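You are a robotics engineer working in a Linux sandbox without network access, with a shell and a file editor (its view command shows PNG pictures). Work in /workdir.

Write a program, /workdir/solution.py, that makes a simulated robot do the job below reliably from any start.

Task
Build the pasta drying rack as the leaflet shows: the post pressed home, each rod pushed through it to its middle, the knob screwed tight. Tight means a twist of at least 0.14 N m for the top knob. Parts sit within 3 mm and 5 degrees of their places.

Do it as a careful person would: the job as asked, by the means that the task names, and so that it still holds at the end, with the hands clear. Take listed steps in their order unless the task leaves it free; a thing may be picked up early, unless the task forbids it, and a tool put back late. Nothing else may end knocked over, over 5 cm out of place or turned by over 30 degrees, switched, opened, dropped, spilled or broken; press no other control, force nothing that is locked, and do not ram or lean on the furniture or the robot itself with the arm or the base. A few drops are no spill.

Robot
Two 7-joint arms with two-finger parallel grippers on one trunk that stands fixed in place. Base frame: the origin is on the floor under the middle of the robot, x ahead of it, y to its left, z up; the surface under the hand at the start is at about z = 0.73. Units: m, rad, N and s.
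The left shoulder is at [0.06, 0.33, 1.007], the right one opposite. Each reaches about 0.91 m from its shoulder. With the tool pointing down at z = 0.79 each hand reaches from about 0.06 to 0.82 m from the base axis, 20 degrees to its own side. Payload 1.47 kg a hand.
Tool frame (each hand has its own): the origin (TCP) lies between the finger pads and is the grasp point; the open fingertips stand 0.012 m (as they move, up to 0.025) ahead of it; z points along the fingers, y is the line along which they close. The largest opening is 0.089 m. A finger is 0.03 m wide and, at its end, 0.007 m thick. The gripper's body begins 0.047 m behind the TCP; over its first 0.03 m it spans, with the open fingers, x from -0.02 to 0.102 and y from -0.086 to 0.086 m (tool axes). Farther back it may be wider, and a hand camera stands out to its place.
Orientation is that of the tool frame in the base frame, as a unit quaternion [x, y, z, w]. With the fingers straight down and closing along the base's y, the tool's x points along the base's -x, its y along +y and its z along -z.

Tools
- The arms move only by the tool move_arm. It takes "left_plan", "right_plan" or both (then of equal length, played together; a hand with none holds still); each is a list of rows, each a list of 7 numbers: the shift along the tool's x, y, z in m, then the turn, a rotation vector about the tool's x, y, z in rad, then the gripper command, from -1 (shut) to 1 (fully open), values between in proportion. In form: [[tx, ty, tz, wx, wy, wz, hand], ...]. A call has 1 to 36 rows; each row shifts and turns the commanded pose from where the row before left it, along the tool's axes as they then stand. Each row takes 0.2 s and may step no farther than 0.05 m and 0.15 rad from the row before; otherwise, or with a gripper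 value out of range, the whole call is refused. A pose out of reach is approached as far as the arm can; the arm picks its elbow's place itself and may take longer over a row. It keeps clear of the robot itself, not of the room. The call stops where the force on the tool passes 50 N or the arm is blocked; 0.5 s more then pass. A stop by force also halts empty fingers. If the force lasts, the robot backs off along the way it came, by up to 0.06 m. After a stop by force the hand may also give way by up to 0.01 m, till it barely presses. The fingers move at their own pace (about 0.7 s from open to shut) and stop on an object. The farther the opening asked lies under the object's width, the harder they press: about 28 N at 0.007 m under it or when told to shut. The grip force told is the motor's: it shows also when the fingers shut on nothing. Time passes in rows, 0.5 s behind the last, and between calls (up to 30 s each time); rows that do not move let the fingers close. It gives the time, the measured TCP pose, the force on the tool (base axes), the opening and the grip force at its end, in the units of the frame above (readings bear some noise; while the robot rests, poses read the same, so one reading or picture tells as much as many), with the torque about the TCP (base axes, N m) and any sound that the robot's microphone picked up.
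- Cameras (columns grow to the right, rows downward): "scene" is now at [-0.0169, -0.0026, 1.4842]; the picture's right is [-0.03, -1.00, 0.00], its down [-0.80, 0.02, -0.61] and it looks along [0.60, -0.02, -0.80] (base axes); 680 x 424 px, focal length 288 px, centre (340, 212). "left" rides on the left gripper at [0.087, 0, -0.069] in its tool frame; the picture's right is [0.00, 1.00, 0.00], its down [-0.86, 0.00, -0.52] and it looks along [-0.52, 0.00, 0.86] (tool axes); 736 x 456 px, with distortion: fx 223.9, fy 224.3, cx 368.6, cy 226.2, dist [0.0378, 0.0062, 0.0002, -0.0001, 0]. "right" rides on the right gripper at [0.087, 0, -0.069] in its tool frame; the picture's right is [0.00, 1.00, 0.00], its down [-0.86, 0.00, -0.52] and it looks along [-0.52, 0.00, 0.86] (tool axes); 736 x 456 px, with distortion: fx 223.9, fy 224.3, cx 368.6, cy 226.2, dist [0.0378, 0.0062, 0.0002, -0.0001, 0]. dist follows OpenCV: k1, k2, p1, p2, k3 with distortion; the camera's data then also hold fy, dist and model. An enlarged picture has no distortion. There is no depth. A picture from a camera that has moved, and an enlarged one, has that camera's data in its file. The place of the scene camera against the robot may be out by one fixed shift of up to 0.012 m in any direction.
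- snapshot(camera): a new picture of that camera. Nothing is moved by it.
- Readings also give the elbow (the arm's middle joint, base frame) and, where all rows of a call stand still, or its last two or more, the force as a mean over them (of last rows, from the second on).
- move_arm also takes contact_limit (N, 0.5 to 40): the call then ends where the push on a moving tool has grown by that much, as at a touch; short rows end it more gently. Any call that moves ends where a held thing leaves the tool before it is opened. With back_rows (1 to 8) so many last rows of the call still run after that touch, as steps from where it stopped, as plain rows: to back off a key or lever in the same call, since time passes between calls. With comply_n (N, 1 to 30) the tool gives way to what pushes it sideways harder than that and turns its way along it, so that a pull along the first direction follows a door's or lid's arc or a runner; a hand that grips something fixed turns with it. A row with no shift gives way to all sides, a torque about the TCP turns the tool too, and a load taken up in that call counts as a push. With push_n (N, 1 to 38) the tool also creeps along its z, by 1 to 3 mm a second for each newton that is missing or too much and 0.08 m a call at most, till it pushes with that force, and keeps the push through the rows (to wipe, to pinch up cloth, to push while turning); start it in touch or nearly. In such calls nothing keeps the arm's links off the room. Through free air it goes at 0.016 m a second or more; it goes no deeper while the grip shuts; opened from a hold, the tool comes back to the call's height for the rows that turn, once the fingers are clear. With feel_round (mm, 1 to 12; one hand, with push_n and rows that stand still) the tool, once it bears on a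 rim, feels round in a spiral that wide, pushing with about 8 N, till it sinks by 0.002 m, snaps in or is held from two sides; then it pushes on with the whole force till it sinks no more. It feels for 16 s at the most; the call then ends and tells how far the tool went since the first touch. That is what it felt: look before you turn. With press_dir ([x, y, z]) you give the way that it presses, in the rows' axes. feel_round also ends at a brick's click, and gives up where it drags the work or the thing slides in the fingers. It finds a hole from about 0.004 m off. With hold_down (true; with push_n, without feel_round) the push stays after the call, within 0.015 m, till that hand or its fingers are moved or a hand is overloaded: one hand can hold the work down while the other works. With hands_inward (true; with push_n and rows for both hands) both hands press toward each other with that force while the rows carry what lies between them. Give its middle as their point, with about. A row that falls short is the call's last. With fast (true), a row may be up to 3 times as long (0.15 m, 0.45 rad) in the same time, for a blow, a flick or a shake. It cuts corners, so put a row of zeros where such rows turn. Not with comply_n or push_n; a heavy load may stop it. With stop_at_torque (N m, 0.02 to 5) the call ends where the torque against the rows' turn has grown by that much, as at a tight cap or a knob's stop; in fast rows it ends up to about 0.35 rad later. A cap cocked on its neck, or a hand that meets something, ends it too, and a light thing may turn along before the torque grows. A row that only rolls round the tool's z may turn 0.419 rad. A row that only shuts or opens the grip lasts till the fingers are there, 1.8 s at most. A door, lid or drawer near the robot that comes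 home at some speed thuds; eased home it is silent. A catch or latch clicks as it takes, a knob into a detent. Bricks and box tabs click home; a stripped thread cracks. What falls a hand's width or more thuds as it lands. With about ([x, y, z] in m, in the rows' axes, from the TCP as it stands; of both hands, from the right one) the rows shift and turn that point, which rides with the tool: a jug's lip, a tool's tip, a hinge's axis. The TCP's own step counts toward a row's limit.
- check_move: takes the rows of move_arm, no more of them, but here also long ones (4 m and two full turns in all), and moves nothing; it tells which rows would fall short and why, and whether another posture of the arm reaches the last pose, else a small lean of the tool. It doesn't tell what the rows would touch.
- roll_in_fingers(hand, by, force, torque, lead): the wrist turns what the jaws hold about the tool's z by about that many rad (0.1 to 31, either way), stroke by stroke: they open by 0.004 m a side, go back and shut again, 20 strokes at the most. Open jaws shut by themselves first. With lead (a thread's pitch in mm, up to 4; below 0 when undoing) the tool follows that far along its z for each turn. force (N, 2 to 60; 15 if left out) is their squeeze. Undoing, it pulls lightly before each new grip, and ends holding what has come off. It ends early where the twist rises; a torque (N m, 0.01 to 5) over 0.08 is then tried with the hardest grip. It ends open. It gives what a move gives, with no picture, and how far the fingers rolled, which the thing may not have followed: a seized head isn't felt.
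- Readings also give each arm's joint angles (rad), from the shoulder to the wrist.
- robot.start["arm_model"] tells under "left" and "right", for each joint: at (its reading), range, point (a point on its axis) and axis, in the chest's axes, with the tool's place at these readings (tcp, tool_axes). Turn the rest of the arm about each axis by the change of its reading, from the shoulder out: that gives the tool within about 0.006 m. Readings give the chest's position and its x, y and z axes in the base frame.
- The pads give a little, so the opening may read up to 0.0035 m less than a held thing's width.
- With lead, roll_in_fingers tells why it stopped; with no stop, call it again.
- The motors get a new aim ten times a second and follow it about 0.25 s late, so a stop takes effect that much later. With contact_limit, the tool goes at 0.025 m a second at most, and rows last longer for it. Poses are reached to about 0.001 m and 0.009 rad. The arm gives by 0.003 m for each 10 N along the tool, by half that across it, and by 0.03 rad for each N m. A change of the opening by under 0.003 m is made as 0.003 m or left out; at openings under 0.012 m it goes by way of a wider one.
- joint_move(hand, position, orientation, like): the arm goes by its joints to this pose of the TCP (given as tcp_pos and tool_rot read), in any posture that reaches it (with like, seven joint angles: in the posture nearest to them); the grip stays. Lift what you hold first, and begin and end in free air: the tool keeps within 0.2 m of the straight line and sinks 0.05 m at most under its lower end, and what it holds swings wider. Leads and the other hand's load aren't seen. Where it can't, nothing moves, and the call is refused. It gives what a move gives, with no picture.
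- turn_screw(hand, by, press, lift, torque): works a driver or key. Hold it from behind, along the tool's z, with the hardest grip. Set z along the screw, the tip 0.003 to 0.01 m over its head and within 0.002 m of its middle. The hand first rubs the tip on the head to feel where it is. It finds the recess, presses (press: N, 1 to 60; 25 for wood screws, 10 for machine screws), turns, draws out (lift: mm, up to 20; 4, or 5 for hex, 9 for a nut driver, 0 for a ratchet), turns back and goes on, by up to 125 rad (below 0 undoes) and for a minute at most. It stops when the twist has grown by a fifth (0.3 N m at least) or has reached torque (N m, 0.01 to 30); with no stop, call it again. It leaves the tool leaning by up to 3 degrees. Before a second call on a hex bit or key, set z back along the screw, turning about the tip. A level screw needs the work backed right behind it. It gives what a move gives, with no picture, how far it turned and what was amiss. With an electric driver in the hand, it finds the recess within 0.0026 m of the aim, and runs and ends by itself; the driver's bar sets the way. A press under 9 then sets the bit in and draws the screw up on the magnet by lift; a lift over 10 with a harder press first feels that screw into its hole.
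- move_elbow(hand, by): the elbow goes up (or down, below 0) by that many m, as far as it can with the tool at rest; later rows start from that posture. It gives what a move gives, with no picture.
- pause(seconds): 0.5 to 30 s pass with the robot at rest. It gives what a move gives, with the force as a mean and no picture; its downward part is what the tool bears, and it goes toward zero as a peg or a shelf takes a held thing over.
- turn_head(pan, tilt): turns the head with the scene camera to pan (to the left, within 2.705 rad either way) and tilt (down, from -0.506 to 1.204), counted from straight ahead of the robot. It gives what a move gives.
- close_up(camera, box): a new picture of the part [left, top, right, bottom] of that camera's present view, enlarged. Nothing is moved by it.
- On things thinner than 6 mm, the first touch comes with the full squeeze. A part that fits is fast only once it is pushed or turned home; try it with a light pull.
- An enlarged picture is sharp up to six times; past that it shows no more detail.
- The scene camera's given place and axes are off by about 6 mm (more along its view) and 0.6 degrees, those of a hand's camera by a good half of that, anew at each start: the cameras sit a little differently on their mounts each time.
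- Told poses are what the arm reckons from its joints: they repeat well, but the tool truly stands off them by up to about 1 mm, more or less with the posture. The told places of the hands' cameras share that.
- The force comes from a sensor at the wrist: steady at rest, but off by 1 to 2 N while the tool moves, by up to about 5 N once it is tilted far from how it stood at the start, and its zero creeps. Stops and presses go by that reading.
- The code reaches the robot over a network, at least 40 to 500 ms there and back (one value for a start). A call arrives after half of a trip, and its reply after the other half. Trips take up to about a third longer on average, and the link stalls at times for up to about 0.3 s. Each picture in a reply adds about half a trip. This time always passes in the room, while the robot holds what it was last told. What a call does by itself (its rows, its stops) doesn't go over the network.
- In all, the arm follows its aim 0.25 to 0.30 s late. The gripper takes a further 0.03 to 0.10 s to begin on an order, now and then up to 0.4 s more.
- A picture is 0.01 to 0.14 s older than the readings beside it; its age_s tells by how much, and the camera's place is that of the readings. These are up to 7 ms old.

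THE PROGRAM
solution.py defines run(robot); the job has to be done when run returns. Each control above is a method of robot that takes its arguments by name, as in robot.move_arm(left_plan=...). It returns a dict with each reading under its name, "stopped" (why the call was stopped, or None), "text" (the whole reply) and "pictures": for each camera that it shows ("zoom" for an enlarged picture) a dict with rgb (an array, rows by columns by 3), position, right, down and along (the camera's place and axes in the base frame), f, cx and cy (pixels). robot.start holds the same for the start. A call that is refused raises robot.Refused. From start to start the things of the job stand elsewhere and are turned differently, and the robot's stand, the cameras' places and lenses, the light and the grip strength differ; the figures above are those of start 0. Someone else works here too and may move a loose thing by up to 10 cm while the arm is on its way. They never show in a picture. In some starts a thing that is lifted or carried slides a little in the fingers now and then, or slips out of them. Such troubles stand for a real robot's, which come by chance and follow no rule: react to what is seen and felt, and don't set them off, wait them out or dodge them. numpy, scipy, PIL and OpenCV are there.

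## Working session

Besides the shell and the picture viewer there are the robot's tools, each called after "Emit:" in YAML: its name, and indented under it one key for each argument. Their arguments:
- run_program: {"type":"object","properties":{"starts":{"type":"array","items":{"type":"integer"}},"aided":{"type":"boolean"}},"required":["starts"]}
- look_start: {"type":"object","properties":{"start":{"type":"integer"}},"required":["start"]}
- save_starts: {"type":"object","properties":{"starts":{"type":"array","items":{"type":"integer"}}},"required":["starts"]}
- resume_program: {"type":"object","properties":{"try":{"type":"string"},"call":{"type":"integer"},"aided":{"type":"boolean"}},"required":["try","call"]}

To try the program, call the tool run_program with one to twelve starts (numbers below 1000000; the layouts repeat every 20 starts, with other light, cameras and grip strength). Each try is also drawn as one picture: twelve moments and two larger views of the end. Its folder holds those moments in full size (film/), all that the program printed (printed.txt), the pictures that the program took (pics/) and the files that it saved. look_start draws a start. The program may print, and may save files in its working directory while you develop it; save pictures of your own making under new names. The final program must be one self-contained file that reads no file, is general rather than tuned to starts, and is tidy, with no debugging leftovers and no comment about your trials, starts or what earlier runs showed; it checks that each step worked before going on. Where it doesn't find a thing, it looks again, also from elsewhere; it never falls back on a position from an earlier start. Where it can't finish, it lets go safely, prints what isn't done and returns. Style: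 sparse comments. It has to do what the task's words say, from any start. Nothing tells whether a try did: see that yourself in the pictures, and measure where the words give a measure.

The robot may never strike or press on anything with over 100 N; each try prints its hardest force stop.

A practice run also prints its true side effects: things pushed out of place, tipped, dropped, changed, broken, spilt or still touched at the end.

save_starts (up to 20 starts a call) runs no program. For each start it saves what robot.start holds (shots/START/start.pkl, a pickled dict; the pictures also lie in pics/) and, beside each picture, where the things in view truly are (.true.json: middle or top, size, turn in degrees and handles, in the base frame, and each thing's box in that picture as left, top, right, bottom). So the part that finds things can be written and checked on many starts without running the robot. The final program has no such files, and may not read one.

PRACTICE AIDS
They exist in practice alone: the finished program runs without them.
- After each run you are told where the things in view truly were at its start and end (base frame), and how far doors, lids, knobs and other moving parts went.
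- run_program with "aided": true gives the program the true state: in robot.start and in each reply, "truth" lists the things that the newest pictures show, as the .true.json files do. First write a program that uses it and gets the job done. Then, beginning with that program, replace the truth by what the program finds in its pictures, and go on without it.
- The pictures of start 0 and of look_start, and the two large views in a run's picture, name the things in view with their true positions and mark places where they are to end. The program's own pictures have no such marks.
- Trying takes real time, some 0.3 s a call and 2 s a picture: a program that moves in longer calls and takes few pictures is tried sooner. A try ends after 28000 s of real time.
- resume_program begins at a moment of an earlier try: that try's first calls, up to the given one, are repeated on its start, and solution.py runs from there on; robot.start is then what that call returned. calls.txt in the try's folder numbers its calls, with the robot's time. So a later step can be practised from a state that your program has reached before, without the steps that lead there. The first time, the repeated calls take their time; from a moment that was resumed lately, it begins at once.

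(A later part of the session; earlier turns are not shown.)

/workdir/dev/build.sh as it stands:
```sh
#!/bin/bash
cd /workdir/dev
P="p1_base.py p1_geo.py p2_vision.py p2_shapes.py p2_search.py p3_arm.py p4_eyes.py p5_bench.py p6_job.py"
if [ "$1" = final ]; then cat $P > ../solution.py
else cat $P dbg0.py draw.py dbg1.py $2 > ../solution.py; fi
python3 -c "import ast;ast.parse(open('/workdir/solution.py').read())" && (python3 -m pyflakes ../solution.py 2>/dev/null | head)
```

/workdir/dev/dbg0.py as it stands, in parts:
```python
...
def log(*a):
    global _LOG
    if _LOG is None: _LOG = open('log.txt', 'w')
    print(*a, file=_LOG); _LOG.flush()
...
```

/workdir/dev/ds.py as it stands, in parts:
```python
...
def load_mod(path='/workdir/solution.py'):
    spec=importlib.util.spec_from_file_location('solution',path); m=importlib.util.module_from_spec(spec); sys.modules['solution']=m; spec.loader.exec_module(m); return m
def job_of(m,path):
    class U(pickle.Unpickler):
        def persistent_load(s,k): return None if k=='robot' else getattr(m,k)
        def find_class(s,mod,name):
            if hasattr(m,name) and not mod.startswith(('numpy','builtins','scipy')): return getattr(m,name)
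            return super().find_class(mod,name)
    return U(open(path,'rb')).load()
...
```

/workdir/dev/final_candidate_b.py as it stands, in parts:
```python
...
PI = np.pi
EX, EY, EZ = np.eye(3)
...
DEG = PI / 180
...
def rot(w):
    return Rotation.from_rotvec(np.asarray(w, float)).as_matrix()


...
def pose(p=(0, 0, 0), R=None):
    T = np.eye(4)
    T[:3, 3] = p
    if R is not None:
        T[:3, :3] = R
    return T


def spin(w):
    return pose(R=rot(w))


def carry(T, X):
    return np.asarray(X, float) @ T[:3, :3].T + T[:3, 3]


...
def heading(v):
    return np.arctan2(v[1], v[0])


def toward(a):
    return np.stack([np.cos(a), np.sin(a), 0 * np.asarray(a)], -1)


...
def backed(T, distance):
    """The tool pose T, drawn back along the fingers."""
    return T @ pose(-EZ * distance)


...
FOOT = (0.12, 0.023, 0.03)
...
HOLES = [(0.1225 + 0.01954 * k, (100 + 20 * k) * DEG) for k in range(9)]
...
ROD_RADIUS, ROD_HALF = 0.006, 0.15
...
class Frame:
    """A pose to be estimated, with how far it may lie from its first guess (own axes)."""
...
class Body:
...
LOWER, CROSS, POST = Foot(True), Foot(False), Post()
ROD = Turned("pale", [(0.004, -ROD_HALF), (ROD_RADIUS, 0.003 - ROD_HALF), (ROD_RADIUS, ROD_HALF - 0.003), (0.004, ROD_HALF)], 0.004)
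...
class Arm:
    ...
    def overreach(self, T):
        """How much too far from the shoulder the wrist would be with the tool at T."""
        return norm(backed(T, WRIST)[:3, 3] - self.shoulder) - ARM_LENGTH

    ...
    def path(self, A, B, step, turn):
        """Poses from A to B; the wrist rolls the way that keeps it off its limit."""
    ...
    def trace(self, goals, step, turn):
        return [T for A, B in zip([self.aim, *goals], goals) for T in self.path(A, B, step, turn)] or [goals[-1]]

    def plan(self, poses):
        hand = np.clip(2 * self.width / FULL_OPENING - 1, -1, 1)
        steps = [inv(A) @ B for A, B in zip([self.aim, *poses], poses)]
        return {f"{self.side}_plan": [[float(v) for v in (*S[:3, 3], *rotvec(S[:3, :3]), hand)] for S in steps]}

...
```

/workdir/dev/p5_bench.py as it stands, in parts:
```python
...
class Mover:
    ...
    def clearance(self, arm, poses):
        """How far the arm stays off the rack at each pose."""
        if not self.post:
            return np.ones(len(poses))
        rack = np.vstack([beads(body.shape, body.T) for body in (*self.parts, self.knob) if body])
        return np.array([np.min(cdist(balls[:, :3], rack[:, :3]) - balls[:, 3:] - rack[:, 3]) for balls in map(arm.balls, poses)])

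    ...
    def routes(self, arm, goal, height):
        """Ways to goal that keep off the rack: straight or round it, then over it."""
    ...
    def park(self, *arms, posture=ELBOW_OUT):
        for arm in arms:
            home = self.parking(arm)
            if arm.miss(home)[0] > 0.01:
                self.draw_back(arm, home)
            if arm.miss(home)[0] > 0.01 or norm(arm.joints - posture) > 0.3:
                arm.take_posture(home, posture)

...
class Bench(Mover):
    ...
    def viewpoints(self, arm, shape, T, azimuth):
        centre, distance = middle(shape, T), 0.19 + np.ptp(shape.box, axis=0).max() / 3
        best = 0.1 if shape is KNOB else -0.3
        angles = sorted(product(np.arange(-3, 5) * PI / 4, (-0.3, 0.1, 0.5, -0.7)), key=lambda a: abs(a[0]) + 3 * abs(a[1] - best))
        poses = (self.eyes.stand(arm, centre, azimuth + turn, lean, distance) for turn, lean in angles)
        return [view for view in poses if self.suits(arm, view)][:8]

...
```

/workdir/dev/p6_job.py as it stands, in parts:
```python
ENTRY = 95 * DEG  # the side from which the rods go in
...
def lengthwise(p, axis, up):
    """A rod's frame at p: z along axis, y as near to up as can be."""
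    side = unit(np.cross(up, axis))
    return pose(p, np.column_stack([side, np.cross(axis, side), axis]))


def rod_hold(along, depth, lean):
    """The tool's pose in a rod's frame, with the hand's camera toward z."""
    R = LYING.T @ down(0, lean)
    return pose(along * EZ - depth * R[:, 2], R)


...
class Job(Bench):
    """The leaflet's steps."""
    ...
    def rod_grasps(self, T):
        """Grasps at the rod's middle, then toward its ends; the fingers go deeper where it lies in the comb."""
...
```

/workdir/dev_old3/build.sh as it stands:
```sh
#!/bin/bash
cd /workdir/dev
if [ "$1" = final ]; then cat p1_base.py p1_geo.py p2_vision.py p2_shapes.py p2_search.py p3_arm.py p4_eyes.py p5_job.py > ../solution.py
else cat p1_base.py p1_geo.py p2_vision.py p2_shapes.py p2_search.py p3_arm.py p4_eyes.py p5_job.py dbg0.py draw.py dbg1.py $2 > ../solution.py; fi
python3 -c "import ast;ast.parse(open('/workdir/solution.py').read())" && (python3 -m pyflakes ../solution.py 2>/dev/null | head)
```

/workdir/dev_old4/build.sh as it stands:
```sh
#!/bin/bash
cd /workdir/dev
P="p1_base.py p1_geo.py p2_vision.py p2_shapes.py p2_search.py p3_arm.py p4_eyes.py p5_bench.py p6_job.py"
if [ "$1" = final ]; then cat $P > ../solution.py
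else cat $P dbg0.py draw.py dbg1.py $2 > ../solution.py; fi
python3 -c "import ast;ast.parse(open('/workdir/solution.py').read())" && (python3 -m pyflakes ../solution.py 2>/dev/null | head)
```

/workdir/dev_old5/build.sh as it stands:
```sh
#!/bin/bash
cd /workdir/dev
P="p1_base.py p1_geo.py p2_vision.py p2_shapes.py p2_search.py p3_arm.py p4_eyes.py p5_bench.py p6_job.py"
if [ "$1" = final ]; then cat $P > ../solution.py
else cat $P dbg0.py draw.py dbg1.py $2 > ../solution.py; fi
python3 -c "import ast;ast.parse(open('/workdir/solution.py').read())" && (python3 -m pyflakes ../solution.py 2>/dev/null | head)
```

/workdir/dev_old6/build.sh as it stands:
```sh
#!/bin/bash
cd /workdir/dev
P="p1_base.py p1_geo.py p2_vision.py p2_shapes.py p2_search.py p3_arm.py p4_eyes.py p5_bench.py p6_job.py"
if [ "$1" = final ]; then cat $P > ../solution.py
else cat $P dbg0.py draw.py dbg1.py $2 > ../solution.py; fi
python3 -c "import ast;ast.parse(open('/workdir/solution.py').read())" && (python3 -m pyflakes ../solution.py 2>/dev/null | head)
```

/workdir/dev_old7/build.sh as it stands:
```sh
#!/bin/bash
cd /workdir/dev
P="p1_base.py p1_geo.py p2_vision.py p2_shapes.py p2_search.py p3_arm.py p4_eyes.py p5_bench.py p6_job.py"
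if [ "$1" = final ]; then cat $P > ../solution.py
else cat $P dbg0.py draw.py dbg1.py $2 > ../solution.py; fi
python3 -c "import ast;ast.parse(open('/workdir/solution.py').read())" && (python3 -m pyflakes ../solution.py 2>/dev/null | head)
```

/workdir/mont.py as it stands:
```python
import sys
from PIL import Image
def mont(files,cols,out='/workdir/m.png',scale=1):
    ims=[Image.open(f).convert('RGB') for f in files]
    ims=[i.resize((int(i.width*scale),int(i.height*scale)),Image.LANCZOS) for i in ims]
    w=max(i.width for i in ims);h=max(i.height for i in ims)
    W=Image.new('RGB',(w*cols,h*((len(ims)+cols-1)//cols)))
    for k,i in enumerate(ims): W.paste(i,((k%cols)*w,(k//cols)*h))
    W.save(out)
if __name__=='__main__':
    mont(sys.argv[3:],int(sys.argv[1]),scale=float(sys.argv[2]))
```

View /workdir/m.png

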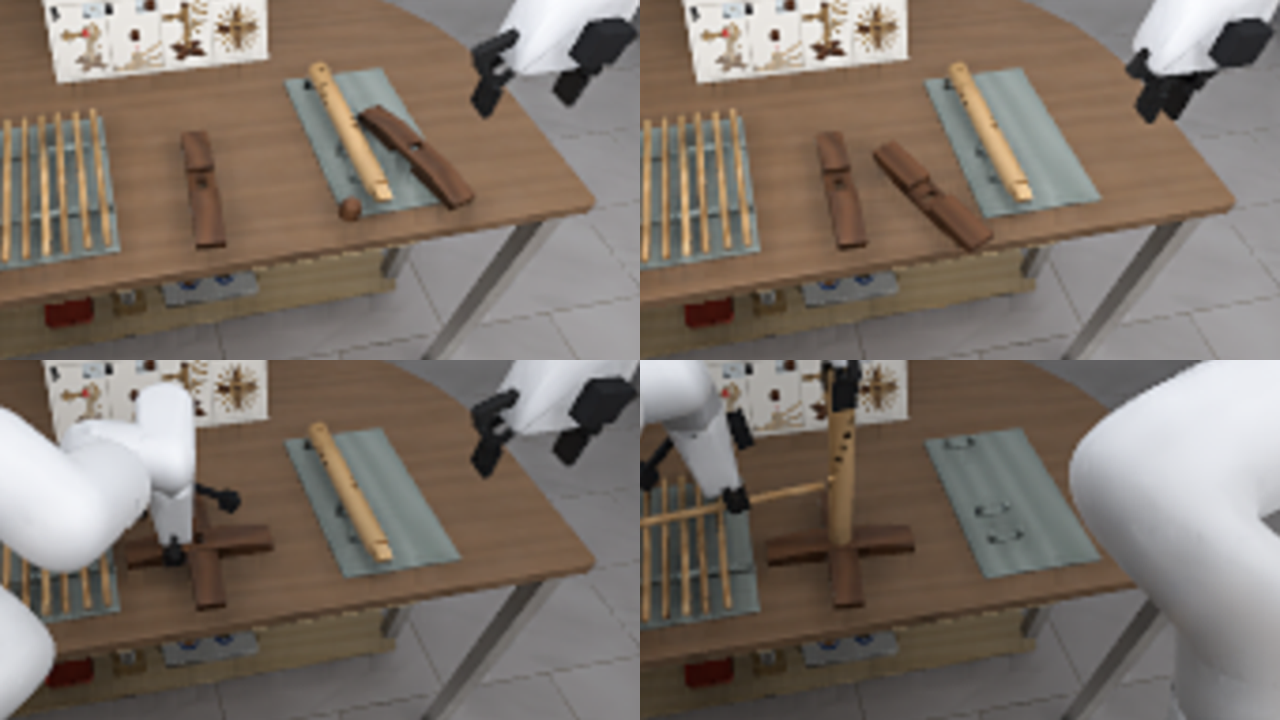

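View /workdir/runs/035_start144/film.png

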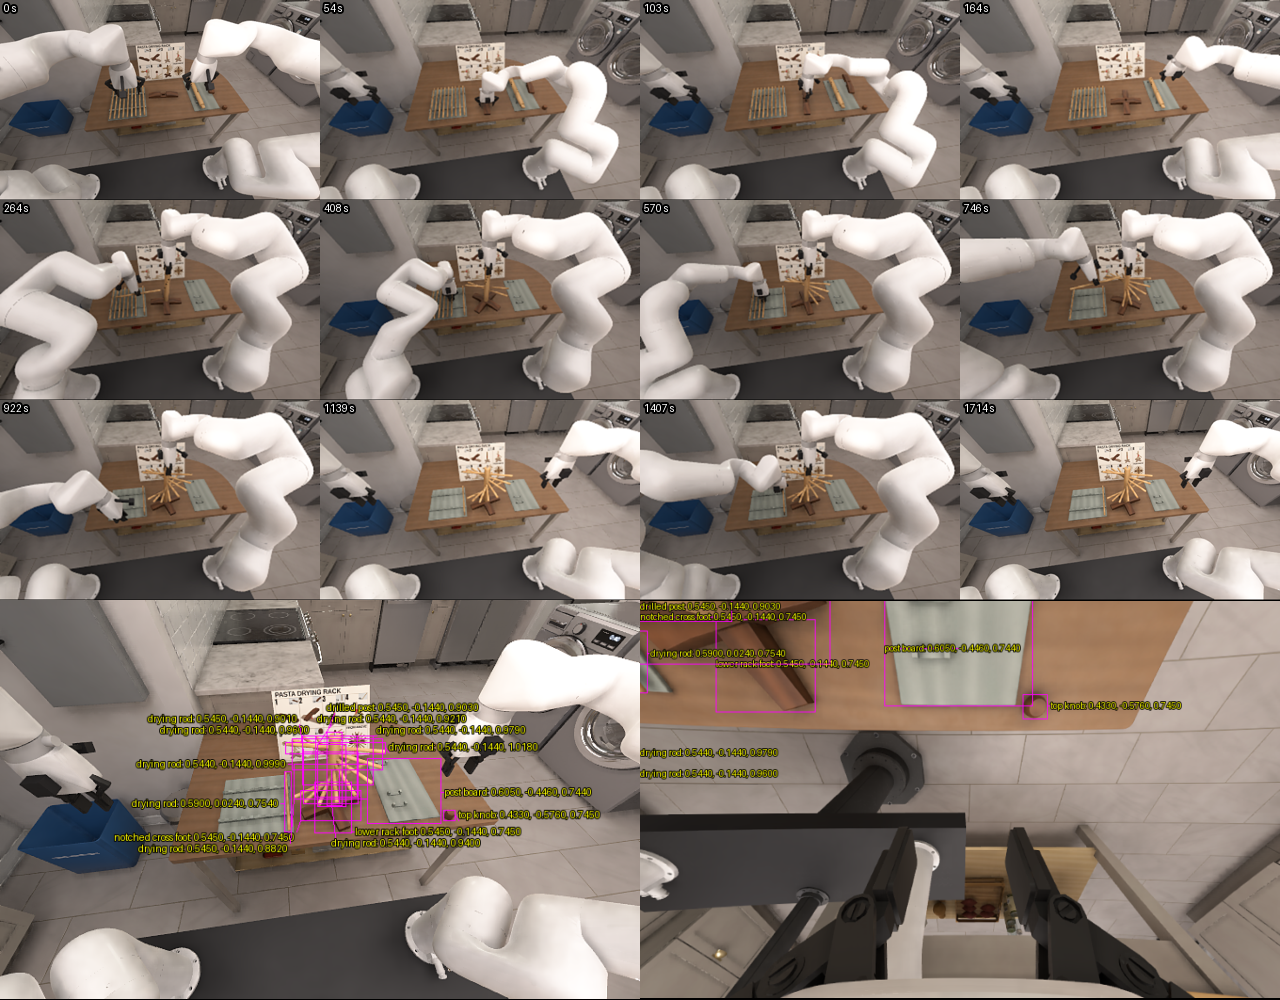

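```bash
cd /workdir; sed -n 125,215p runs/035_start144/calls.txt | tr '\n' ';'; echo; cat dev/p2_search.py; cat dev/ds.py | head -60
```

```text
125 187.6 s close_up;126 189.4 s move_arm;127 189.5 s close_up;128 189.8 s close_up;129 191.4 s move_arm;130 192.7 s move_arm;131 196.5 s move_arm;132 199.2 s move_arm;133 201.3 s move_arm;134 202.4 s move_arm;135 202.5 s check_move;136 207.4 s move_arm;137 207.6 s check_move;138 212.2 s move_arm;139 213.3 s joint_move;140 213.5 s close_up;141 214.0 s close_up;142 215.3 s close_up;143 215.6 s close_up;144 215.9 s close_up;145 216.3 s close_up;146 216.7 s close_up;147 217.0 s check_move;148 220.3 s move_arm;149 222.1 s move_arm;150 222.3 s close_up;151 223.8 s close_up;152 224.2 s check_move;153 227.5 s move_arm;154 227.6 s close_up;155 229.1 s close_up;156 229.4 s check_move;157 231.5 s move_arm;158 231.6 s close_up;159 235.0 s move_arm;160 236.4 s move_arm;161 237.5 s move_arm;162 238.6 s move_arm;163 239.7 s move_arm;164 239.8 s check_move;165 245.5 s move_arm;166 246.6 s pause;167 246.8 s check_move;168 250.2 s move_arm;169 253.7 s move_arm;170 255.0 s move_arm;171 256.3 s move_arm;172 257.6 s move_arm;173 258.8 s move_arm;174 260.1 s move_arm;175 260.2 s close_up;176 263.5 s move_arm;177 263.7 s close_up;178 263.9 s close_up;179 264.2 s close_up;180 266.6 s move_arm;181 266.7 s close_up;182 267.0 s close_up;183 267.2 s close_up;184 269.0 s move_arm;185 270.3 s move_arm;186 275.3 s move_arm;187 276.8 s move_arm;188 278.3 s move_arm;189 279.8 s move_arm;190 280.8 s move_arm;191 284.1 s move_arm;192 284.2 s close_up;193 284.5 s close_up;194 286.5 s move_arm;195 290.6 s move_arm;196 291.7 s move_arm;197 293.8 s move_arm;198 299.0 s move_arm;199 304.5 s move_arm;200 307.8 s move_arm;201 308.9 s move_arm;202 311.1 s move_arm;203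 311.3 s close_up;204 311.5 s close_up;205 313.1 s move_arm;206 314.7 s move_arm;207 315.8 s move_arm;208 317.9 s move_arm;209 318.0 s close_up;210 318.6 s check_move;211 322.5 s move_arm;212 323.6 s move_arm;213 323.7 s close_up;214 325.3 s close_up;215 325.7 s check_move;
LOWER, CROSS, POST = Foot(True), Foot(False), Post()
ROD = Turned("pale", [(0.004, -ROD_HALF), (ROD_RADIUS, 0.003 - ROD_HALF), (ROD_RADIUS, ROD_HALF - 0.003), (0.004, ROD_HALF)], 0.004)
KNOB = Turned("dark", [(0.0148, 0), (KNOB_RADIUS, 0.0033), (KNOB_RADIUS, 0.0217), (0.013, KNOB_HEIGHT)], 0.0015)
LYING = np.array([[0, 0, 1], [1, 0, 0], [0, 1, 0.0]])
CELL = 0.003
FLOOR_PLAN = np.stack(np.meshgrid(np.arange(0.12, 0.95, CELL), np.arange(-0.85, 0.85, CELL), indexing="ij"), -1)


def corners(shape, T):
    low, high = shape.box
    return carry(T, np.array(np.meshgrid(*zip(low, high))).reshape(3, -1).T)


def middle(shape, T):
    return carry(T, shape.box.mean(0))


def turned(shape, T, w):
    """The part at T, turned about its middle by w (own axes)."""
    return T @ pose(shape.box.mean(0), rot(w)) @ pose(-shape.box.mean(0))


def beads(shape, T):
    """A string of balls (x, y, z, radius) along a part."""
    size = np.ptp(shape.box, axis=0)
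    radius = np.median(size) / 2
    along = np.linspace(-1, 1, 16) * (size.max() / 2 - radius)
    return np.column_stack([middle(shape, T) + np.outer(along, T[:3, np.argmax(size)]), np.full(16, radius)])


def at_height(z):
    return np.dstack([FLOOR_PLAN, np.full(FLOOR_PLAN.shape[:2], z)])


def overhead(view, name, z):
    """One of the view's maps, laid flat at height z."""
    uv, _ = view.project(at_height(z))
    return sample(view.maps[name], uv.clip(-9, 9999)) * view.shows(uv, 0)


def bars(plan, length, width, gap, count):
    """The best places for a bar in a flat map, as (score, place, angle)."""
    n = int((length / 2 + gap + 0.012) / CELL)
    x, y = np.mgrid[-n:n + 1, -n:n + 1] * CELL
    best, angles = np.zeros(plan.shape), np.zeros(plan.shape)
    for angle in np.arange(0, 180, 2 if length > width else 180) * DEG:
        u, v = np.abs(x * np.cos(angle) + y * np.sin(angle)), np.abs(y * np.cos(angle) - x * np.sin(angle))
        outside = np.maximum(u - length / 2, v - width / 2) if length > width else np.hypot(u, v) - width / 2
        core, rim = ramp(-outside, -CELL / 2, CELL / 2), (outside > gap) & (outside < gap + 0.009)
        score = cv2.filter2D(plan.astype(np.float32), -1, core / core.sum() - rim / rim.sum(), borderType=cv2.BORDER_CONSTANT)
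        angles[score > best] = angle
        best = np.maximum(best, score)
    found = []
    for _ in range(count):
        k = np.unravel_index(np.argmax(best), best.shape)
        found.append((best[k], FLOOR_PLAN[k], angles[k]))
        offset = (FLOOR_PLAN - FLOOR_PLAN[k]) @ rot(EZ * angles[k])[:2, :2]
        best[(np.abs(offset[..., 0]) < length * 0.7 + 0.01) & (np.abs(offset[..., 1]) < width * 0.8 + 0.006)] = 0
    return [item for item in found if item[0] > 0.3]


def guesses(view, shape, table_z, near=None, known=()):
    """Rough poses of parts of this shape that lie on the table in the view, best first."""
    length, width, gap, z, count = {LOWER: (0.24, 0.046, 0.006, 0.018, 3), CROSS: (0.24, 0.046, 0.006, 0.022, 3),
                                    POST: (0.32, 0.036, 0.006, 0.028, 2), ROD: (0.3, 0.012, 0.004, 0.024, 12),
                                    KNOB: (0.036, 0.036, 0.008, 0.02, 4)}[shape]
    plan = overhead(view, shape.wood, table_z + z)
    if near is not None:
        plan[norm(FLOOR_PLAN - near[:2], axis=2) > 0.16 + length / 2] = 0
    cells = np.nonzero(plan > 0.05)
    plan[tuple(np.array(cells)[:, hidden_by_parts(view, at_height(table_z + z)[cells], known)])] = 0
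    poses = []
    for _, (x, y), angle in bars(plan, length, width, gap, count):
        R = rot(EZ * angle) @ (LYING if shape in (POST, ROD) else np.eye(3))
        poses.append(pose(np.array([x, y, table_z + z]) - R @ shape.box.mean(0), R))
    return poses


def hidden_by_parts(view, X, bodies):
    """Which points appear at or next to one of the bodies."""
    mask = np.zeros(view.size[::-1], np.uint8)
    for body in bodies:
        uv, depth = view.project(corners(body.shape, body.T))
        if depth.min() > 0.01:
            cv2.fillConvexPoly(mask, cv2.convexHull(uv.clip(-9999, 9999).astype(np.int32)), 1)
    mask = cv2.dilate(mask, np.ones((5, 5), np.uint8))
    u, v = np.clip(view.project(X)[0], 0, view.size - 1).astype(int).T
    return mask[v, u] > 0


def hole_darkness(views, T):
    """How much darker than their rims the post's holes look, were it at T."""
    total = []
    for view in views:
        eye = chain(view.frames)[:3, 3]
        for height, angle in PLAIN_HOLES:
            for out in (toward(angle), -toward(angle)):
                spot = carry(T, out * POST_RADIUS + EZ * (height + np.array([0, 0.003, -0.003, 0.0098, -0.0098]))[:, None])
                uv, _ = view.project(spot)
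                square = unit(eye - spot[0]) @ T[:3, :3] @ out
                if square > 0.4 and view.shows(uv).all():
                    bright = sample(view.maps["bright"], uv)
                    total.append(square * np.clip(bright[3:].max() - bright[:3].mean(), 0, 0.8))
    return sum(total) / (len(total) + 2)


def slide_to_ends(views, T, reach, bodies=(), own=None):
    """How far along itself the rod at T has to go to cover what the views show of it."""
    shifts = np.arange(-reach, reach + MM / 2, MM)
    along = np.arange(-ROD_HALF - reach - 0.02, ROD_HALF + reach + 0.02, MM)
    X, score = carry(T, np.outer(along, EZ)), -np.minimum(np.abs(shifts) / (4 * MM), 1 + np.abs(shifts) / 0.03)
    for view in views:
        eye = chain(view.frames)[:3, 3]
        aside = np.cross(unit(X - eye), T[:3, 2])
        sine = np.maximum(norm(aside, axis=1), 0.1)
        uv, depth = view.project(X + np.array([-8.5, -4, -2, 0, 2, 4, 8.5])[:, None, None] * MM * unit(aside))
        rgb, pale = sample(view.rgb, uv.clip(-9, 9999)), sample(view.maps["pale"], uv[2:5].clip(-9, 9999)).mean(0)
        core = rgb[2:5].mean(0)
        contrast = lambda a, b: ramp(norm(a - b, axis=-1) / (norm(core, axis=-1) + 20), 0.03, 0.15)
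        outlined = (contrast(rgb[0], rgb[1:3].mean(0)) + contrast(rgb[6], rgb[4:6].mean(0))) / 2
        others = [body for body in (*bodies, *view.clutter) if body is not own]
        seen = sine * view.shows(uv[3]) * (depth[3] > 0.03) * ~hidden(X + ROD_RADIUS * unit(eye - X), eye, others)
        alone = ~in_line(X, eye, [body for body in others if body.shape.wood == "pale"])
        total = np.cumsum(seen * alone * (pale * (0.5 + 0.5 * outlined) - 0.55))
        step = seen * contrast(np.roll(core, 2, 0), np.roll(core, -2, 0))
        for side in (1, -1):
            end = shifts + side * ROD_HALF
            end += side * 0.005 * np.interp(end, along, np.sqrt(1 - sine ** 2) / sine)
            score += side * np.interp(end - MM / 2, along, total) + 2 * np.interp(end, along, step * np.roll(pale, 3 * side))
    return shifts[np.argmax(score)]


def fit_lying(views, shape, T, reach=10 * MM):
    """Fits a part that lies loose, from a rough pose. Gives its pose and how well it matches."""
    def attempt(start, span, turn):
        pivot = pose(shape.box.mean(0))
        body = Body(shape, Frame(start @ pivot, 0.012, turn), Frame(inv(pivot)))
        for view in views:
            view.frames[0].T = view.frames[0].prior.copy()
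        fit([(view, [body]) for view in views], span)
        return body.T, min(match(view, body) for view in views)

    if shape is POST:
        T = attempt(T, reach, [0.06, 0.06, 0])[0]
        ends = [T, T @ pose(EZ * (POST_HEIGHT - TENON[2]), rot(EX * PI)), T @ pose(EZ * POST_HEIGHT, rot(EX * PI))]
        options = [E @ pose(EZ * slide, rot(EZ * roll)) for E in ends
                   for slide in (-0.012, -0.006, 0, 0.006, 0.012) for roll in np.arange(0, PI, 12 * DEG)]
        return attempt(max(options, key=lambda option: hole_darkness(views, option)), 5 * MM, [0.03, 0.03, 0.15])
    if shape is ROD:
        T = attempt(T, min(reach, 7 * MM), [0.04, 0.04, 0])[0]
        return attempt(T @ pose(EZ * slide_to_ends(views, T, 0.15)), 4 * MM, [0.04, 0.04, 0])
    if shape is KNOB:
        results = []
        for tilt, count in ((0, 1), (PI, 1), (0.4, 6), (PI / 2, 12)):
            for way in toward(np.arange(count) * 2 * PI / count):
                results.append(attempt(pose(middle(shape, T), rot(way * tilt)) @ pose(-shape.box.mean(0)), reach, [0.2, 0.2, 0]))
            best = max(results, key=lambda result: result[1])
            if best[1] > 0.8 and tilt:
                break
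        for way in (EX, -EX, EY, -EY) if 0.5 < best[1] < 0.9 else ():
            results.append(attempt(turned(shape, best[0], 0.15 * way), 2 * MM, [0.2, 0.2, 0]))
        return max(results, key=lambda result: result[1])
    results, slack = [], [0.1, 0.08, 0.08]
    for roll in (0, PI, PI / 2, -PI / 2):
        flat = attempt(turned(shape, T, EX * roll), reach, slack)
        results.append(flat)
        for tilt, span in ((0.17 * EX, 4 * MM), (-0.17 * EX, 4 * MM), (0.17 * EY, reach), (-0.17 * EY, reach)):
            if results[-1][1] > 0.88:
                return results[-1]
            results.append(attempt(turned(shape, flat[0], tilt), span, slack))
    return max(results, key=lambda result: result[1])


def recognise(view, shape, T, reach):
    """Like fit_lying; a lower foot that looks more like the cross foot counts for less."""
    fitted, share = fit_lying([view], shape, T, reach)
    return fitted, share * (0.6 if shape is LOWER and fit_lying([view], CROSS, T, reach)[1] > share else 1)


import re,sys,glob,json,pickle,numpy as np,cv2,importlib.util,copy
def load_mod(path='/workdir/solution.py'):
    spec=importlib.util.spec_from_file_location('solution',path); m=importlib.util.module_from_spec(spec); sys.modules['solution']=m; spec.loader.exec_module(m); return m
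def job_of(m,path):
    class U(pickle.Unpickler):
        def persistent_load(s,k): return None if k=='robot' else getattr(m,k)
        def find_class(s,mod,name):
            if hasattr(m,name) and not mod.startswith(('numpy','builtins','scipy')): return getattr(m,name)
            return super().find_class(mod,name)
    return U(open(path,'rb')).load()
def pic_of(d,k,_c={}):
    if d not in _c: _c[d]=sorted(glob.glob(d+'/pics/*_zoom.png'),key=lambda f:int(f.split('/')[-1].split('_')[0]))
    f=_c[d][k-1]; p=json.load(open(f[:-3]+'json')); p['rgb']=cv2.imread(f)[...,::-1].copy(); return p
def nums(s): return np.array(re.findall(r'-?\d+\.?\d*(?:e[-+]\d+)?',s),float)
def offsets(m,runs):
    "yields (tag, job, k, [(name,pic)], true offset, logged offset)"
    for d in runs:
        pics=[];step=0
        cks=sorted(glob.glob(d+'/ck*.pkl'))
        for l in open(d+'/log.txt'):
            x=re.match(r'#(\d+) pic(\d+) (\w+)',l)
            if x: pics.append((x.group(3),int(x.group(2)))); call=x.group(1)
            if l.startswith('== step'): step=int(l.split()[2])
            x=re.match(r'  rod offset (\d) \[(.*?)\] at \[(.*?)\] rack \[(.*?)\] true \[(.*?)\]',l)
            if x and step+1<len(cks):
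                k=int(x.group(1)); job=job_of(m,cks[step+1]); r=nums(x.group(4))
                job.rack.T=m.pose(r[:3]/1000,m.rot(r[3:]*m.DEG))
                rod=job.rods[k]; axis=m.chain(rod.frames[:2])
                true=(nums(x.group(5))-axis[:3,3])@axis[:3,2]
                yield d[-10:]+'#'+call,job,k,[(n,pic_of(d,i)) for n,i in pics[-2:]],true,nums(x.group(2))[2]/1000
def view_of(m,job,name,pic,left=None):
    e=job.eyes
    stance=m.Frame(m.camera_pose(pic)@m.inv(e.nominal[name]),0.5*m.MM,0.001)
    hands=[m.Body(m.Gripper(0.036),m.Frame(m.pose(job.post_top()-0.012*m.EZ,m.down(m.ENTRY-m.PI))))]
    if left is not None: hands.append(m.Body(m.Gripper(0.028),m.Frame(m.camera_pose(left)@m.inv(e.nominal['left']))))
    return m.View(pic,[stance,e.mount[name]],e.table[name],[*hands,*job.rods.values()])
```

```bash
cd /workdir; cat > dev/cp.py <<'E'
import sys,glob
def pics(d):
    fs=sorted(glob.glob(d+'/pics/*_zoom.png'),key=lambda f:int(f.split('/')[-1].split('_')[0]))
    calls=[int(l.split()[0]) for l in open(d+'/calls.txt') if 'close_up' in l]
    return dict(zip(calls,fs))
if __name__=='__main__':
    P=pics(sys.argv[1]); print(' '.join(P[int(c)] for c in sys.argv[2:]))
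E
python3 mont.py 3 0.6 $(python3 dev/cp.py runs/035_start144 142 143 144 145 146 150 151 154 155)
```

```text
(no output)
```

View /workdir/m.png

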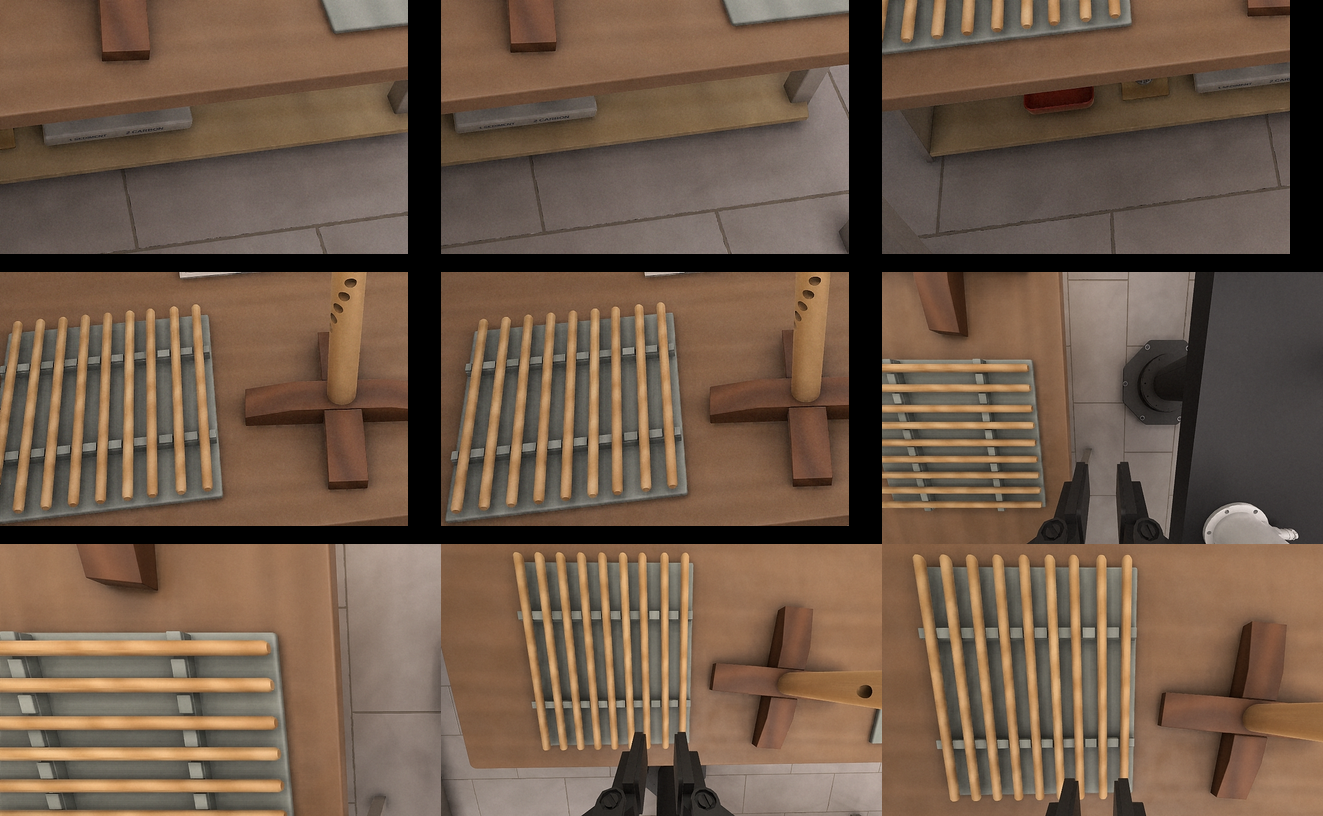

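```bash
cd /workdir; cat > dev/t19.py <<'E'
import sys; sys.path.insert(0,'dev')
from ds import *
import subprocess
m=load_mod()
job=job_of(m,'runs/034_start124/ck12.pkl')
print(job.rack.T[:3,3], np.degrees(m.heading(job.rack.T[:3,0])), job.table, list(job.rods))
job.rack.T=m.pose((0.545,-0.144,job.table),m.rot(m.EZ*np.radians(-165)))
print([round(np.degrees(m.heading(r.T[:3,2]))) for r in job.rods.values()])
arm=job.left; arm.width=0.019; arm.opening=0.019; arm.load=None
T=m.pose((0.59,0.024,job.table+0.024),m.LYING)
for G in job.rod_grasps(T):
    print(G[:3,3].round(3), G[:3,2].round(2), job.clearance(arm,[G,m.backed(G,0.07)]).round(3), round(arm.overreach(G),3),
      [job.clearance(arm,[H,m.backed(H,0.07)]).round(3).min() for r in (0.3,-0.3) for H in [G@m.spin(m.EX*r)]])
print(len(job.viewpoints(arm,m.ROD,T,m.heading(job.rod_grasps(T)[0][:3,0]))))
E
python3 dev/t19.py; sed -n 560,700p runs/035_start144/calls.txt | awk '{printf "%s:%s ", $1, substr($4,1,5)}'
```

```text
[ 0.53996172 -0.15350452  0.72940652] -141.99764843482959 0.7296233773081157 [0, 1, 2, 3, 4, 5, 6, 7]
[-65, -45, -25, -5, 15, 35, 55, 75]
[0.593 0.024 0.77 ] [-0.2   0.   -0.98] [-0.014 -0.001] -0.052 [np.float64(-0.057), np.float64(0.051)]
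[0.568 0.024 0.77 ] [-0.2   0.   -0.98] [-0.019 -0.01 ] -0.074 [np.float64(-0.059), np.float64(0.041)]
[0.638 0.024 0.77 ] [-0.2   0.   -0.98] [-0.004  0.022] -0.012 [np.float64(-0.055), np.float64(0.058)]
[0.587 0.024 0.77 ] [ 0.2   0.   -0.98] [-0.013 -0.002] -0.143 [np.float64(0.043), np.float64(-0.03)]
[0.612 0.024 0.77 ] [ 0.2   0.   -0.98] [-0.029 -0.021] -0.122 [np.float64(0.038), np.float64(-0.041)]
[0.542 0.024 0.77 ] [ 0.2   0.   -0.98] [-0.005  0.003] -0.18 [np.float64(0.014), np.float64(-0.025)]
[0.683 0.024 0.77 ] [-0.2   0.   -0.98] [0.014 0.049] 0.029 [np.float64(-0.039), np.float64(0.072)]
[0.644 0.024 0.771] [-0.43  0.   -0.9 ] [0.02  0.052] 0.046 [np.float64(-0.023), np.float64(0.079)]
[0.699 0.024 0.771] [-0.43  0.   -0.9 ] [0.048 0.085] 0.096 [np.float64(-0.001), np.float64(0.097)]
[0.497 0.024 0.77 ] [ 0.2   0.   -0.98] [-0.018 -0.013] -0.216 [np.float64(-0.0), np.float64(-0.04)]
[0.536 0.024 0.771] [ 0.43  0.   -0.9 ] [-0.017 -0.024] -0.231 [np.float64(0.004), np.float64(-0.053)]
[0.481 0.024 0.771] [ 0.43  0.   -0.9 ] [0.007 0.008] -0.271 [np.float64(0.019), np.float64(-0.02)]
8
560:close 561:close 562:close 563:close 564:close 565:close 566:check 567:move_ 568:move_ 569:close 570:close 571:check 572:move_ 573:close 574:check 575:move_ 576:close 577:close 578:check 579:move_ 580:close 581:close 582:check 583:move_ 584:close 585:close 586:check 587:move_ 588:close 589:close 590:check 591:move_ 592:close 593:close 594:check 595:move_ 596:close 597:close 598:check 599:move_ 600:close 601:close 602:check 603:move_ 604:close 605:check 606:move_ 607:close 608:close 609:check 610:move_ 611:close 612:close 613:check 614:move_ 615:move_ 616:close 617:close 618:check 619:move_ 620:move_ 621:close 622:close 623:check 624:move_ 625:move_ 626:close 627:close 628:check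 629:move_ 630:close 631:close 632:pause 633:move_ 634:move_ 635:check 636:move_ 637:joint 638:pause 639:move_ 640:move_ 641:check 642:move_ 643:joint 644:close 645:pause 646:check 647:move_ 648:move_ 649:move_ 650:move_ 651:move_ 652:move_ 653:close 654:check 655:move_ 656:close 657:close 658:check 659:move_ 660:close 661:close 662:check 663:move_ 664:close 665:close 666:close 667:close 668:close 669:close 670:check 671:move_ 672:move_ 673:close 674:close 675:check 676:move_ 677:close 678:check 679:move_ 680:close 681:close 682:check 683:move_ 684:close 685:close 686:check 687:move_ 688:close 689:close 690:check 691:move_ 692:close 693:close 694:check 695:move_ 696:close 697:check 698:move_ 699:close 700:close 
```

```bash
cd /workdir; cat dev/kin.py; cat dev/x8.py; sed -n 625,690p runs/035_start147/calls.txt | awk '{printf "%s:%s(%s) ", $1, substr($4,1,5), $2}'; grep -l "found no way\|strays" runs/0*/log.txt | head; grep -h "all rods" runs/03[34]*/log.txt | sed 's/  */ /g' | cut -c1-70
```

```text
import numpy as np,pickle
from scipy.spatial.transform import Rotation as Rot
from scipy.optimize import least_squares
def rv(w): return Rot.from_rotvec(np.asarray(w,float)).as_matrix()
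def logr(R): return Rot.from_matrix(R).as_rotvec()
def rz(a): return rv([0,0,a])
DOWN=np.diag([-1.,1,-1])
S=pickle.load(open('/workdir/shots/0/start.pkl','rb'))
def rod(a,t):
    K=np.array([[0,-a[2],a[1]],[a[2],0,-a[0]],[-a[1],a[0],0]])
    return np.eye(3)+np.sin(t)*K+(1-np.cos(t))*K@K
def fk(h,q):
    m=S['arm_model'][h];R=np.eye(3);t=np.array([0,0,1.007]);P=[];A=[]
    for i in range(7):
        p=np.array(m['point'][i]);a=np.array(m['axis'][i]);a=a/np.linalg.norm(a)
        P.append(R@p+t);A.append(R@a)
        Q=rod(a,q[i]-m['at'][i]);t=t+R@(p-Q@p);R=R@Q
    return R@np.array(m['tcp'])+t,R@np.array(m['tool_axes']).T,np.array(P),np.array(A)
RNG=np.array(S['arm_model']['left']['range'])
def ik(h,p,R,q,it=40):
    q=np.array(q,float)
    for k in range(it):
        t,Q,P,A=fk(h,q)
        e=np.r_[p-t,0.3*logr(R@Q.T)]
        if np.linalg.norm(e)<1e-4: break
        J=np.vstack([np.cross(A,t-P).T,0.3*A.T])
        d=J.T@np.linalg.solve(J@J.T+1e-4*np.eye(6),e)
        q+=d*min(1,0.5/np.abs(d).max())
    else: return None
    q=(q-RNG.mean(1)+np.pi)%(2*np.pi)-np.pi+RNG.mean(1)
    return q
def margin(q): return np.minimum(q-RNG[:,0],RNG[:,1]-q).min()
def sols(h,p,R,n=60,seed=0):
    rs=np.random.RandomState(seed);out=[]
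    for i in range(n):
        q=ik(h,np.array(p),R,rs.uniform(RNG[:,0],RNG[:,1]))
        if q is not None and margin(q)>0: out.append(q)
    return out
def tool(az,tilt):
    # az: azimuth of the camera side; tilt>0: fingers point away from the camera side
    return rz(az-np.pi)@rv([0,-tilt,0])@DOWN
if __name__=='__main__':
    np.set_printoptions(precision=2,suppress=True,linewidth=200)
    def show(h,p,R,k=5):
        s=[q for q in sols(h,p,R,120) if abs(q[4])<2.2 and fk(h,q)[2][3][2]>0.95]
        print(h,p,len(s))
        s.sort(key=lambda q:-margin(q))
        for q in s[:1]+s[len(s)//3:][:1]+s[2*len(s)//3:][:1]: print('   ',q,'m %.2f'%margin(q),'elbow',fk(h,q)[2][3],'wrist',fk(h,q)[2][4])
    print(tool(np.pi,0.4))
    for p in [(0.335,0.464,0.765),(0.335,0.33,0.765),(0.335,0.224,0.765),(0.385,0.074,0.765),(0.535,0.024,0.765),(0.535,0.364,0.765)]:
        show('left',p,tool(np.pi,0.4))
def resync(job):
    r = job.robot
    HOLES[:] = [HOLES[0], HOLES[4], HOLES[8]]
    for a in job.arms:
        a.read(r.start); a.aim = a.tcp.copy(); a.width = a.opening
def exp61(job):
    resync(job)
    job.attempt(*list(job.steps())[3])
    job.robot.snapshot(camera='scene')
def exp77(job):
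    resync(job)
    job.park(job.right)
    job.robot.snapshot(camera='scene')
    job.attempt(*list(job.steps())[9])
def exp72(job):
    resync(job)
    a = job.right
    a.width = 0
    a.load = Body(KNOB, Frame(pose([0.00025, -0.00063, 0.02955], rot(np.array([-152.12, -93.93, -0.77]) * DEG)))); a.source = a.tcp.copy()
    job.park(a)
    job.find_rack()
    job.robot.snapshot(camera='scene')
625:move_(1042.8) 626:move_(1044.3) 627:move_(1047.7) 628:close(1047.9) 629:check(1048.5) 630:check(1049.0) 631:check(1049.2) 632:check(1049.4) 633:joint(1054.0) 634:check(1054.2) 635:check(1054.4) 636:pause(1055.6) 637:joint(1060.1) 638:pause(1061.3) 639:move_(1062.6) 640:move_(1063.8) 641:check(1064.1) 642:move_(1069.4) 643:joint(1070.5) 644:close(1070.7) 645:pause(1072.3) 646:pause(1073.5) 647:close(1073.8) 648:close(1074.4) 649:check(1074.7) 650:move_(1078.7) 651:close(1078.8) 652:check(1082.2) 653:move_(1085.9) 654:close(1086.2) 655:close(1086.8) 656:close(1087.1) 657:close(1087.5) 658:check(1088.0) 659:move_(1090.1) 660:close(1090.3) 661:close(1090.6) 662:check(1091.2) 663:move_(1092.5) 664:close(1092.7) 665:move_(1096.5) 666:move_(1097.8) 667:check(1098.0) 668:move_(1100.7) 669:check(1101.0) 670:move_(1107.0) 671:close(1107.3) 672:move_(1109.1) 673:move_(1110.4) 674:check(1110.6) 675:move_(1114.4) 676:close(1114.6) 677:close(1114.9) 678:close(1115.3) 679:move_(1117.1) 680:close(1117.3) 681:close(1117.6) 682:close(1117.9) 683:move_(1119.7) 684:move_(1121.7) 685:move_(1122.8) 686:close(1123.0) 687:close(1123.3) 688:move_(1125.1) 689:check(1125.2) 690:move_(1128.6) runs/023_start35/log.txt
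runs/024_start21/log.txt
runs/026_start57/log.txt
runs/027_start102/log.txt
runs/027_start104/log.txt
runs/029_start72/log.txt
runs/033_start119/log.txt
runs/034_start139/log.txt
 all rods [-2.1 -1.3 -1. -0.8 -0.6 -0.2 -0.9 -0.6 0.5] [0.82 0.91 0.91
 all rods [-2.2 -1.5 -1.3 -0.8 -0.6 0.2 -0.7 -0.1 1. ] [0.85 0.86 0.93
 all rods [-0. -1.1 -1.6 -0.6 -1.1 -0.1 -0.1 -0.2 -0.4] [0.87 0.92 0.9
 all rods [-0.1 -0.9 -1.1 -0.3 -0.8 0.2 0.3 0.1 -0.9] [0.82 0.91 0.93 
 all rods [ 0.1 -0.6 -1.1 -0.8 -0.4 -0.3 -1.1 -0. 0.3] [0.83 0.91 0.94
 all rods [-0.1 -0.6 -1.2 -1. -0.4 -0.2 -1.1 -0.2 1.2] [0.84 0.91 0.93
 all rods [-0.2 -0.6 -0.5 -0.6 0.9 -0.7 -0.4 -0.3 1. ] [0.91 0.92 0.9 
 all rods [-0.3 -0.6 -0.7 -0.9 0.7 -0.7 -0.1 -0.2 1.6] [0.89 0.9 0.91 
 all rods [-1.3 0.8 -1.3 -1. -0.6 0.4 -0.5 -0.7 -0.4] [0.91 0.93 0.91 
 all rods [-1.2 0.6 -1.1 -0.7 -0.4 0.5 -0.4 -0.6 -0.4] [0.89 0.93 0.91
 all rods [-0. -1.2 -0.7 -0.6 0. -0.8 -1.4 -0.6 -0.6] [0.9 0.91 0.93 0
 all rods [-0.2 -1.5 -1.1 -0.9 -0.1 -0.8 -1.1 -0.7 -0.3] [0.88 0.91 0.
 all rods [-0.5 -0.4 -0.9 -0.6 -0.5 -1.3 -0.6 -0.3 -0.8] [0.8 0.92 0.9
 all rods [-0.5 -0.5 -1. -0.7 -0.5 -0.9 -0.1 0.1 -2.5] [0.81 0.92 0.91
 all rods [-1.1 -1.6 -1. -1.5 0.1 0.3 -0.6 -0.4 0.2] [0.87 0.92 0.94 0
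 all rods [-1. -1.6 -1.2 -1.5 -0.1 0.4 -0.8 -0.6 0.6] [0.86 0.91 0.94 
 all rods [-1.2 0.1 -1.5 -1.2 -1.3 -0.7 0.4 -0.4 -0.5] [0.83 0.93 0.92
 all rods [-1.6 -0.2 -1.7 -1.1 -1.3 -0.3 0.2 1. -0.9] [0.81 0.92 0.9 0
 all rods [-0.1 0.3 -0.6 -0.3 -0.3 0.4 0.2 -0.9 -0.3] [0.91 0.91 0.89 
 all rods [ 0.2 0.6 -0.3 -0. -0.1 0.5 0.5 -0.7 -0.4] [0.91 0.91 0.91 0
 all rods [ 0.7 -0.6 -0.4 -0.8 -1.1 -1.2 -0.6 -0.9 -0.2] [0.89 0.93 0.
 all rods [ 0.4 -0.8 -0.6 -0.9 -1.2 -1.3 -0.5 -1. 0.1] [0.9 0.92 0.88 
 all rods [-0.9 -1. -0.2 -0.3 -0.2 -0.3 -0.3 0.4 0.4] [0.89 0.88 0.92 
 all rods [-1.1 -1. 0. -0.2 -0.1 0.1 0.2 0.8 0.3] [0.89 0.9 0.92 0.93 
 all rods [-0.6 -0.9 -1.8 -0.8 -1.2 -0.9 -0.1 -0.7 0.1] [0.87 0.93 0.8
 all rods [-0.7 -1. -1.8 -0.9 -1.3 -1. -0.7 -0.3 -0.5] [0.88 0.92 0.91
 all rods [-1.1 -0.7 -1.7 -1.4 -0.9 -0.5 -0. -0.6 0.6] [0.78 0.94 0.9 
 all rods [-1.7 -1.5 -2.1 -1.7 -1. -0.5 0.4 -0.6 1.5] [0.81 0.92 0.92 
 all rods [-0.7 -0.4 -1.1 -1.3 -0.9 -0.8 -1.5 -0.6 0.2] [0.86 0.88 0.9
 all rods [-0.9 -0.6 -1.4 -1.5 -1. -1. -1.2 -0.2 2.4] [0.87 0.9 0.93 0
 all rods [-0.1 -0.4 -0.2 -0.3 -0.4 0.1 -0.6 -0.7 1. ] [0.9 0.89 0.92 
 all rods [ 0.3 -0.1 -0.1 -0.3 -0.3 0.1 -0.8 -0.9 0.6] [0.9 0.92 0.9 0
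 all rods [-0.2 -0.7 -1.5 -1.3 0.3 0.1 0.2 -0.2 0.1] [0.86 0.9 0.88 0.
 all rods [ 0.1 -0.5 -1.6 -1.8 0. -0.3 -0.3 0.3 0.8] [0.83 0.92 0.9 0.
 all rods [-1.5 -0.8 -0.5 -0. -1.3 -0.5 -1. 0.2 0.6] [0.87 0.91 0.89 0
 all rods [-0.8 -0.3 -0.2 -0.3 -1.5 -1. -1.5 -0.2 0.5] [0.9 0.92 0.91 
 all rods [ 0.5 -0.5 -0.1 -0.3 -0.6 -0.5 -0.9 -0.1 0.3] [0.84 0.89 0.8
 all rods [ 0.7 -0.3 -0.1 -0.5 -0.8 -0.7 -1.2 -0.3 -0.7] [0.78 0.91 0.
 all rods [-1.2 -1.4 -1.1 -0.6 -0.9 -0.5 -0.9 -0.4 0.5] [0.92 0.89 0.9
 all rods [-1.2 -1.3 -1. -0.5 -1. -0.5 -0.7 -0.6 1.2] [0.87 0.91 0.92 
 all rods [-0.6 -1.8 -1.7 0.1 -0.5 -0.3 0.4 -0.6 -0.6] [0.84 0.9 0.92 
 all rods [-0.6 -1.3 -1.2 -0.2 -0.8 -0.5 -1. -1.4 -0.7] [0.85 0.9 0.92
 all rods [-1. -1.1 -1.2 -0.8 -0.5 -0.5 -1. -0.5 -0.5] [0.86 0.9 0.92 
 all rods [-1.1 -1.1 -1.4 -1.2 -0.4 -0.5 -1. -0.3 -0.9] [0.88 0.91 0.9
 all rods [-0.9 -0.3 -0.6 -1. -0.8 0.4 -0.4 -0.8 -0.8] [0.89 0.89 0.88
 all rods [-0.6 -0.2 -0.7 -1.4 -1.1 -0.2 -0.6 -0.3 0.2] [0.91 0.88 0.9
 all rods [-0.3 -1.7 -1. -0.2 -0.3 -0.8 -0.3 -0.7 -0.1] [0.85 0.93 0.8
 all rods [-0.4 -1.7 -1.4 -0.4 -0.9 -1.2 -0.1 -0.5 1.5] [0.85 0.94 0.9
```

```bash
cd /workdir; cat > dev/x9.py <<'E'
def _run(robot):
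    job = Job(robot)
    job.park(*job.arms)
    arm = job.left
    arm.width = 0.028
    for (x, y) in ((0.471, -0.064), (0.45, 0.03), (0.526, 0.03), (0.492, -0.113), (0.603, -0.13), (0.57, -0.025)):
        for k in (0, 1, 3, 5, 7):
            for lag in (0, 12, -12):
                job.rack = Frame(pose((x, y, 0.73), rot(EZ * (ENTRY - HOLES[k][1] + lag * DEG))))
                job.post = Body(POST, job.rack, Frame(pose(FOOT[2] * EZ)))
                job.built = [Body(LOWER, job.rack), Body(CROSS, job.rack, Frame(spin(EZ * PI / 2))), job.post]
                job.rods.clear()
                for j, (h, a) in enumerate(HOLES):
                    job.rods[j] = Body(ROD, job.rack, Frame(job.post.frames[1].T @ lengthwise(h * EZ, toward(a), EZ)), Frame(np.eye(4)))
                rod = job.rods[k]
                out = []
                for lean in (0.7, 0.5):
                    end, clear = carry(rod.T, ROD_HALF * EZ), rod.T @ rod_hold(ROD_HALF + 0.045, 0.008, lean)
                    above = pose(end + 0.08 * EZ, rot(EZ * 0.35)) @ pose(-end) @ clear
                    grasp = rod.T @ rod_hold(ROD_HALF - 0.025, 0.008, lean)
                    way = next(job.routes(arm, above, 0.3), None)
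                    text = 'noroute' if way is None else robot.check_move(**arm.plan(arm.trace([*way, clear, grasp], 0.2, 0.7)[:36]))['text']
                    out.append((job.clearance(arm, [above, clear, grasp]).round(3).tolist(), 'ok' if 'every row' in text else text[text.find('short:'):][:110]))
                log('RES', x, y, k, lag, out)
E
dev/build.sh dev x9.py
```

```text
(no output)
```

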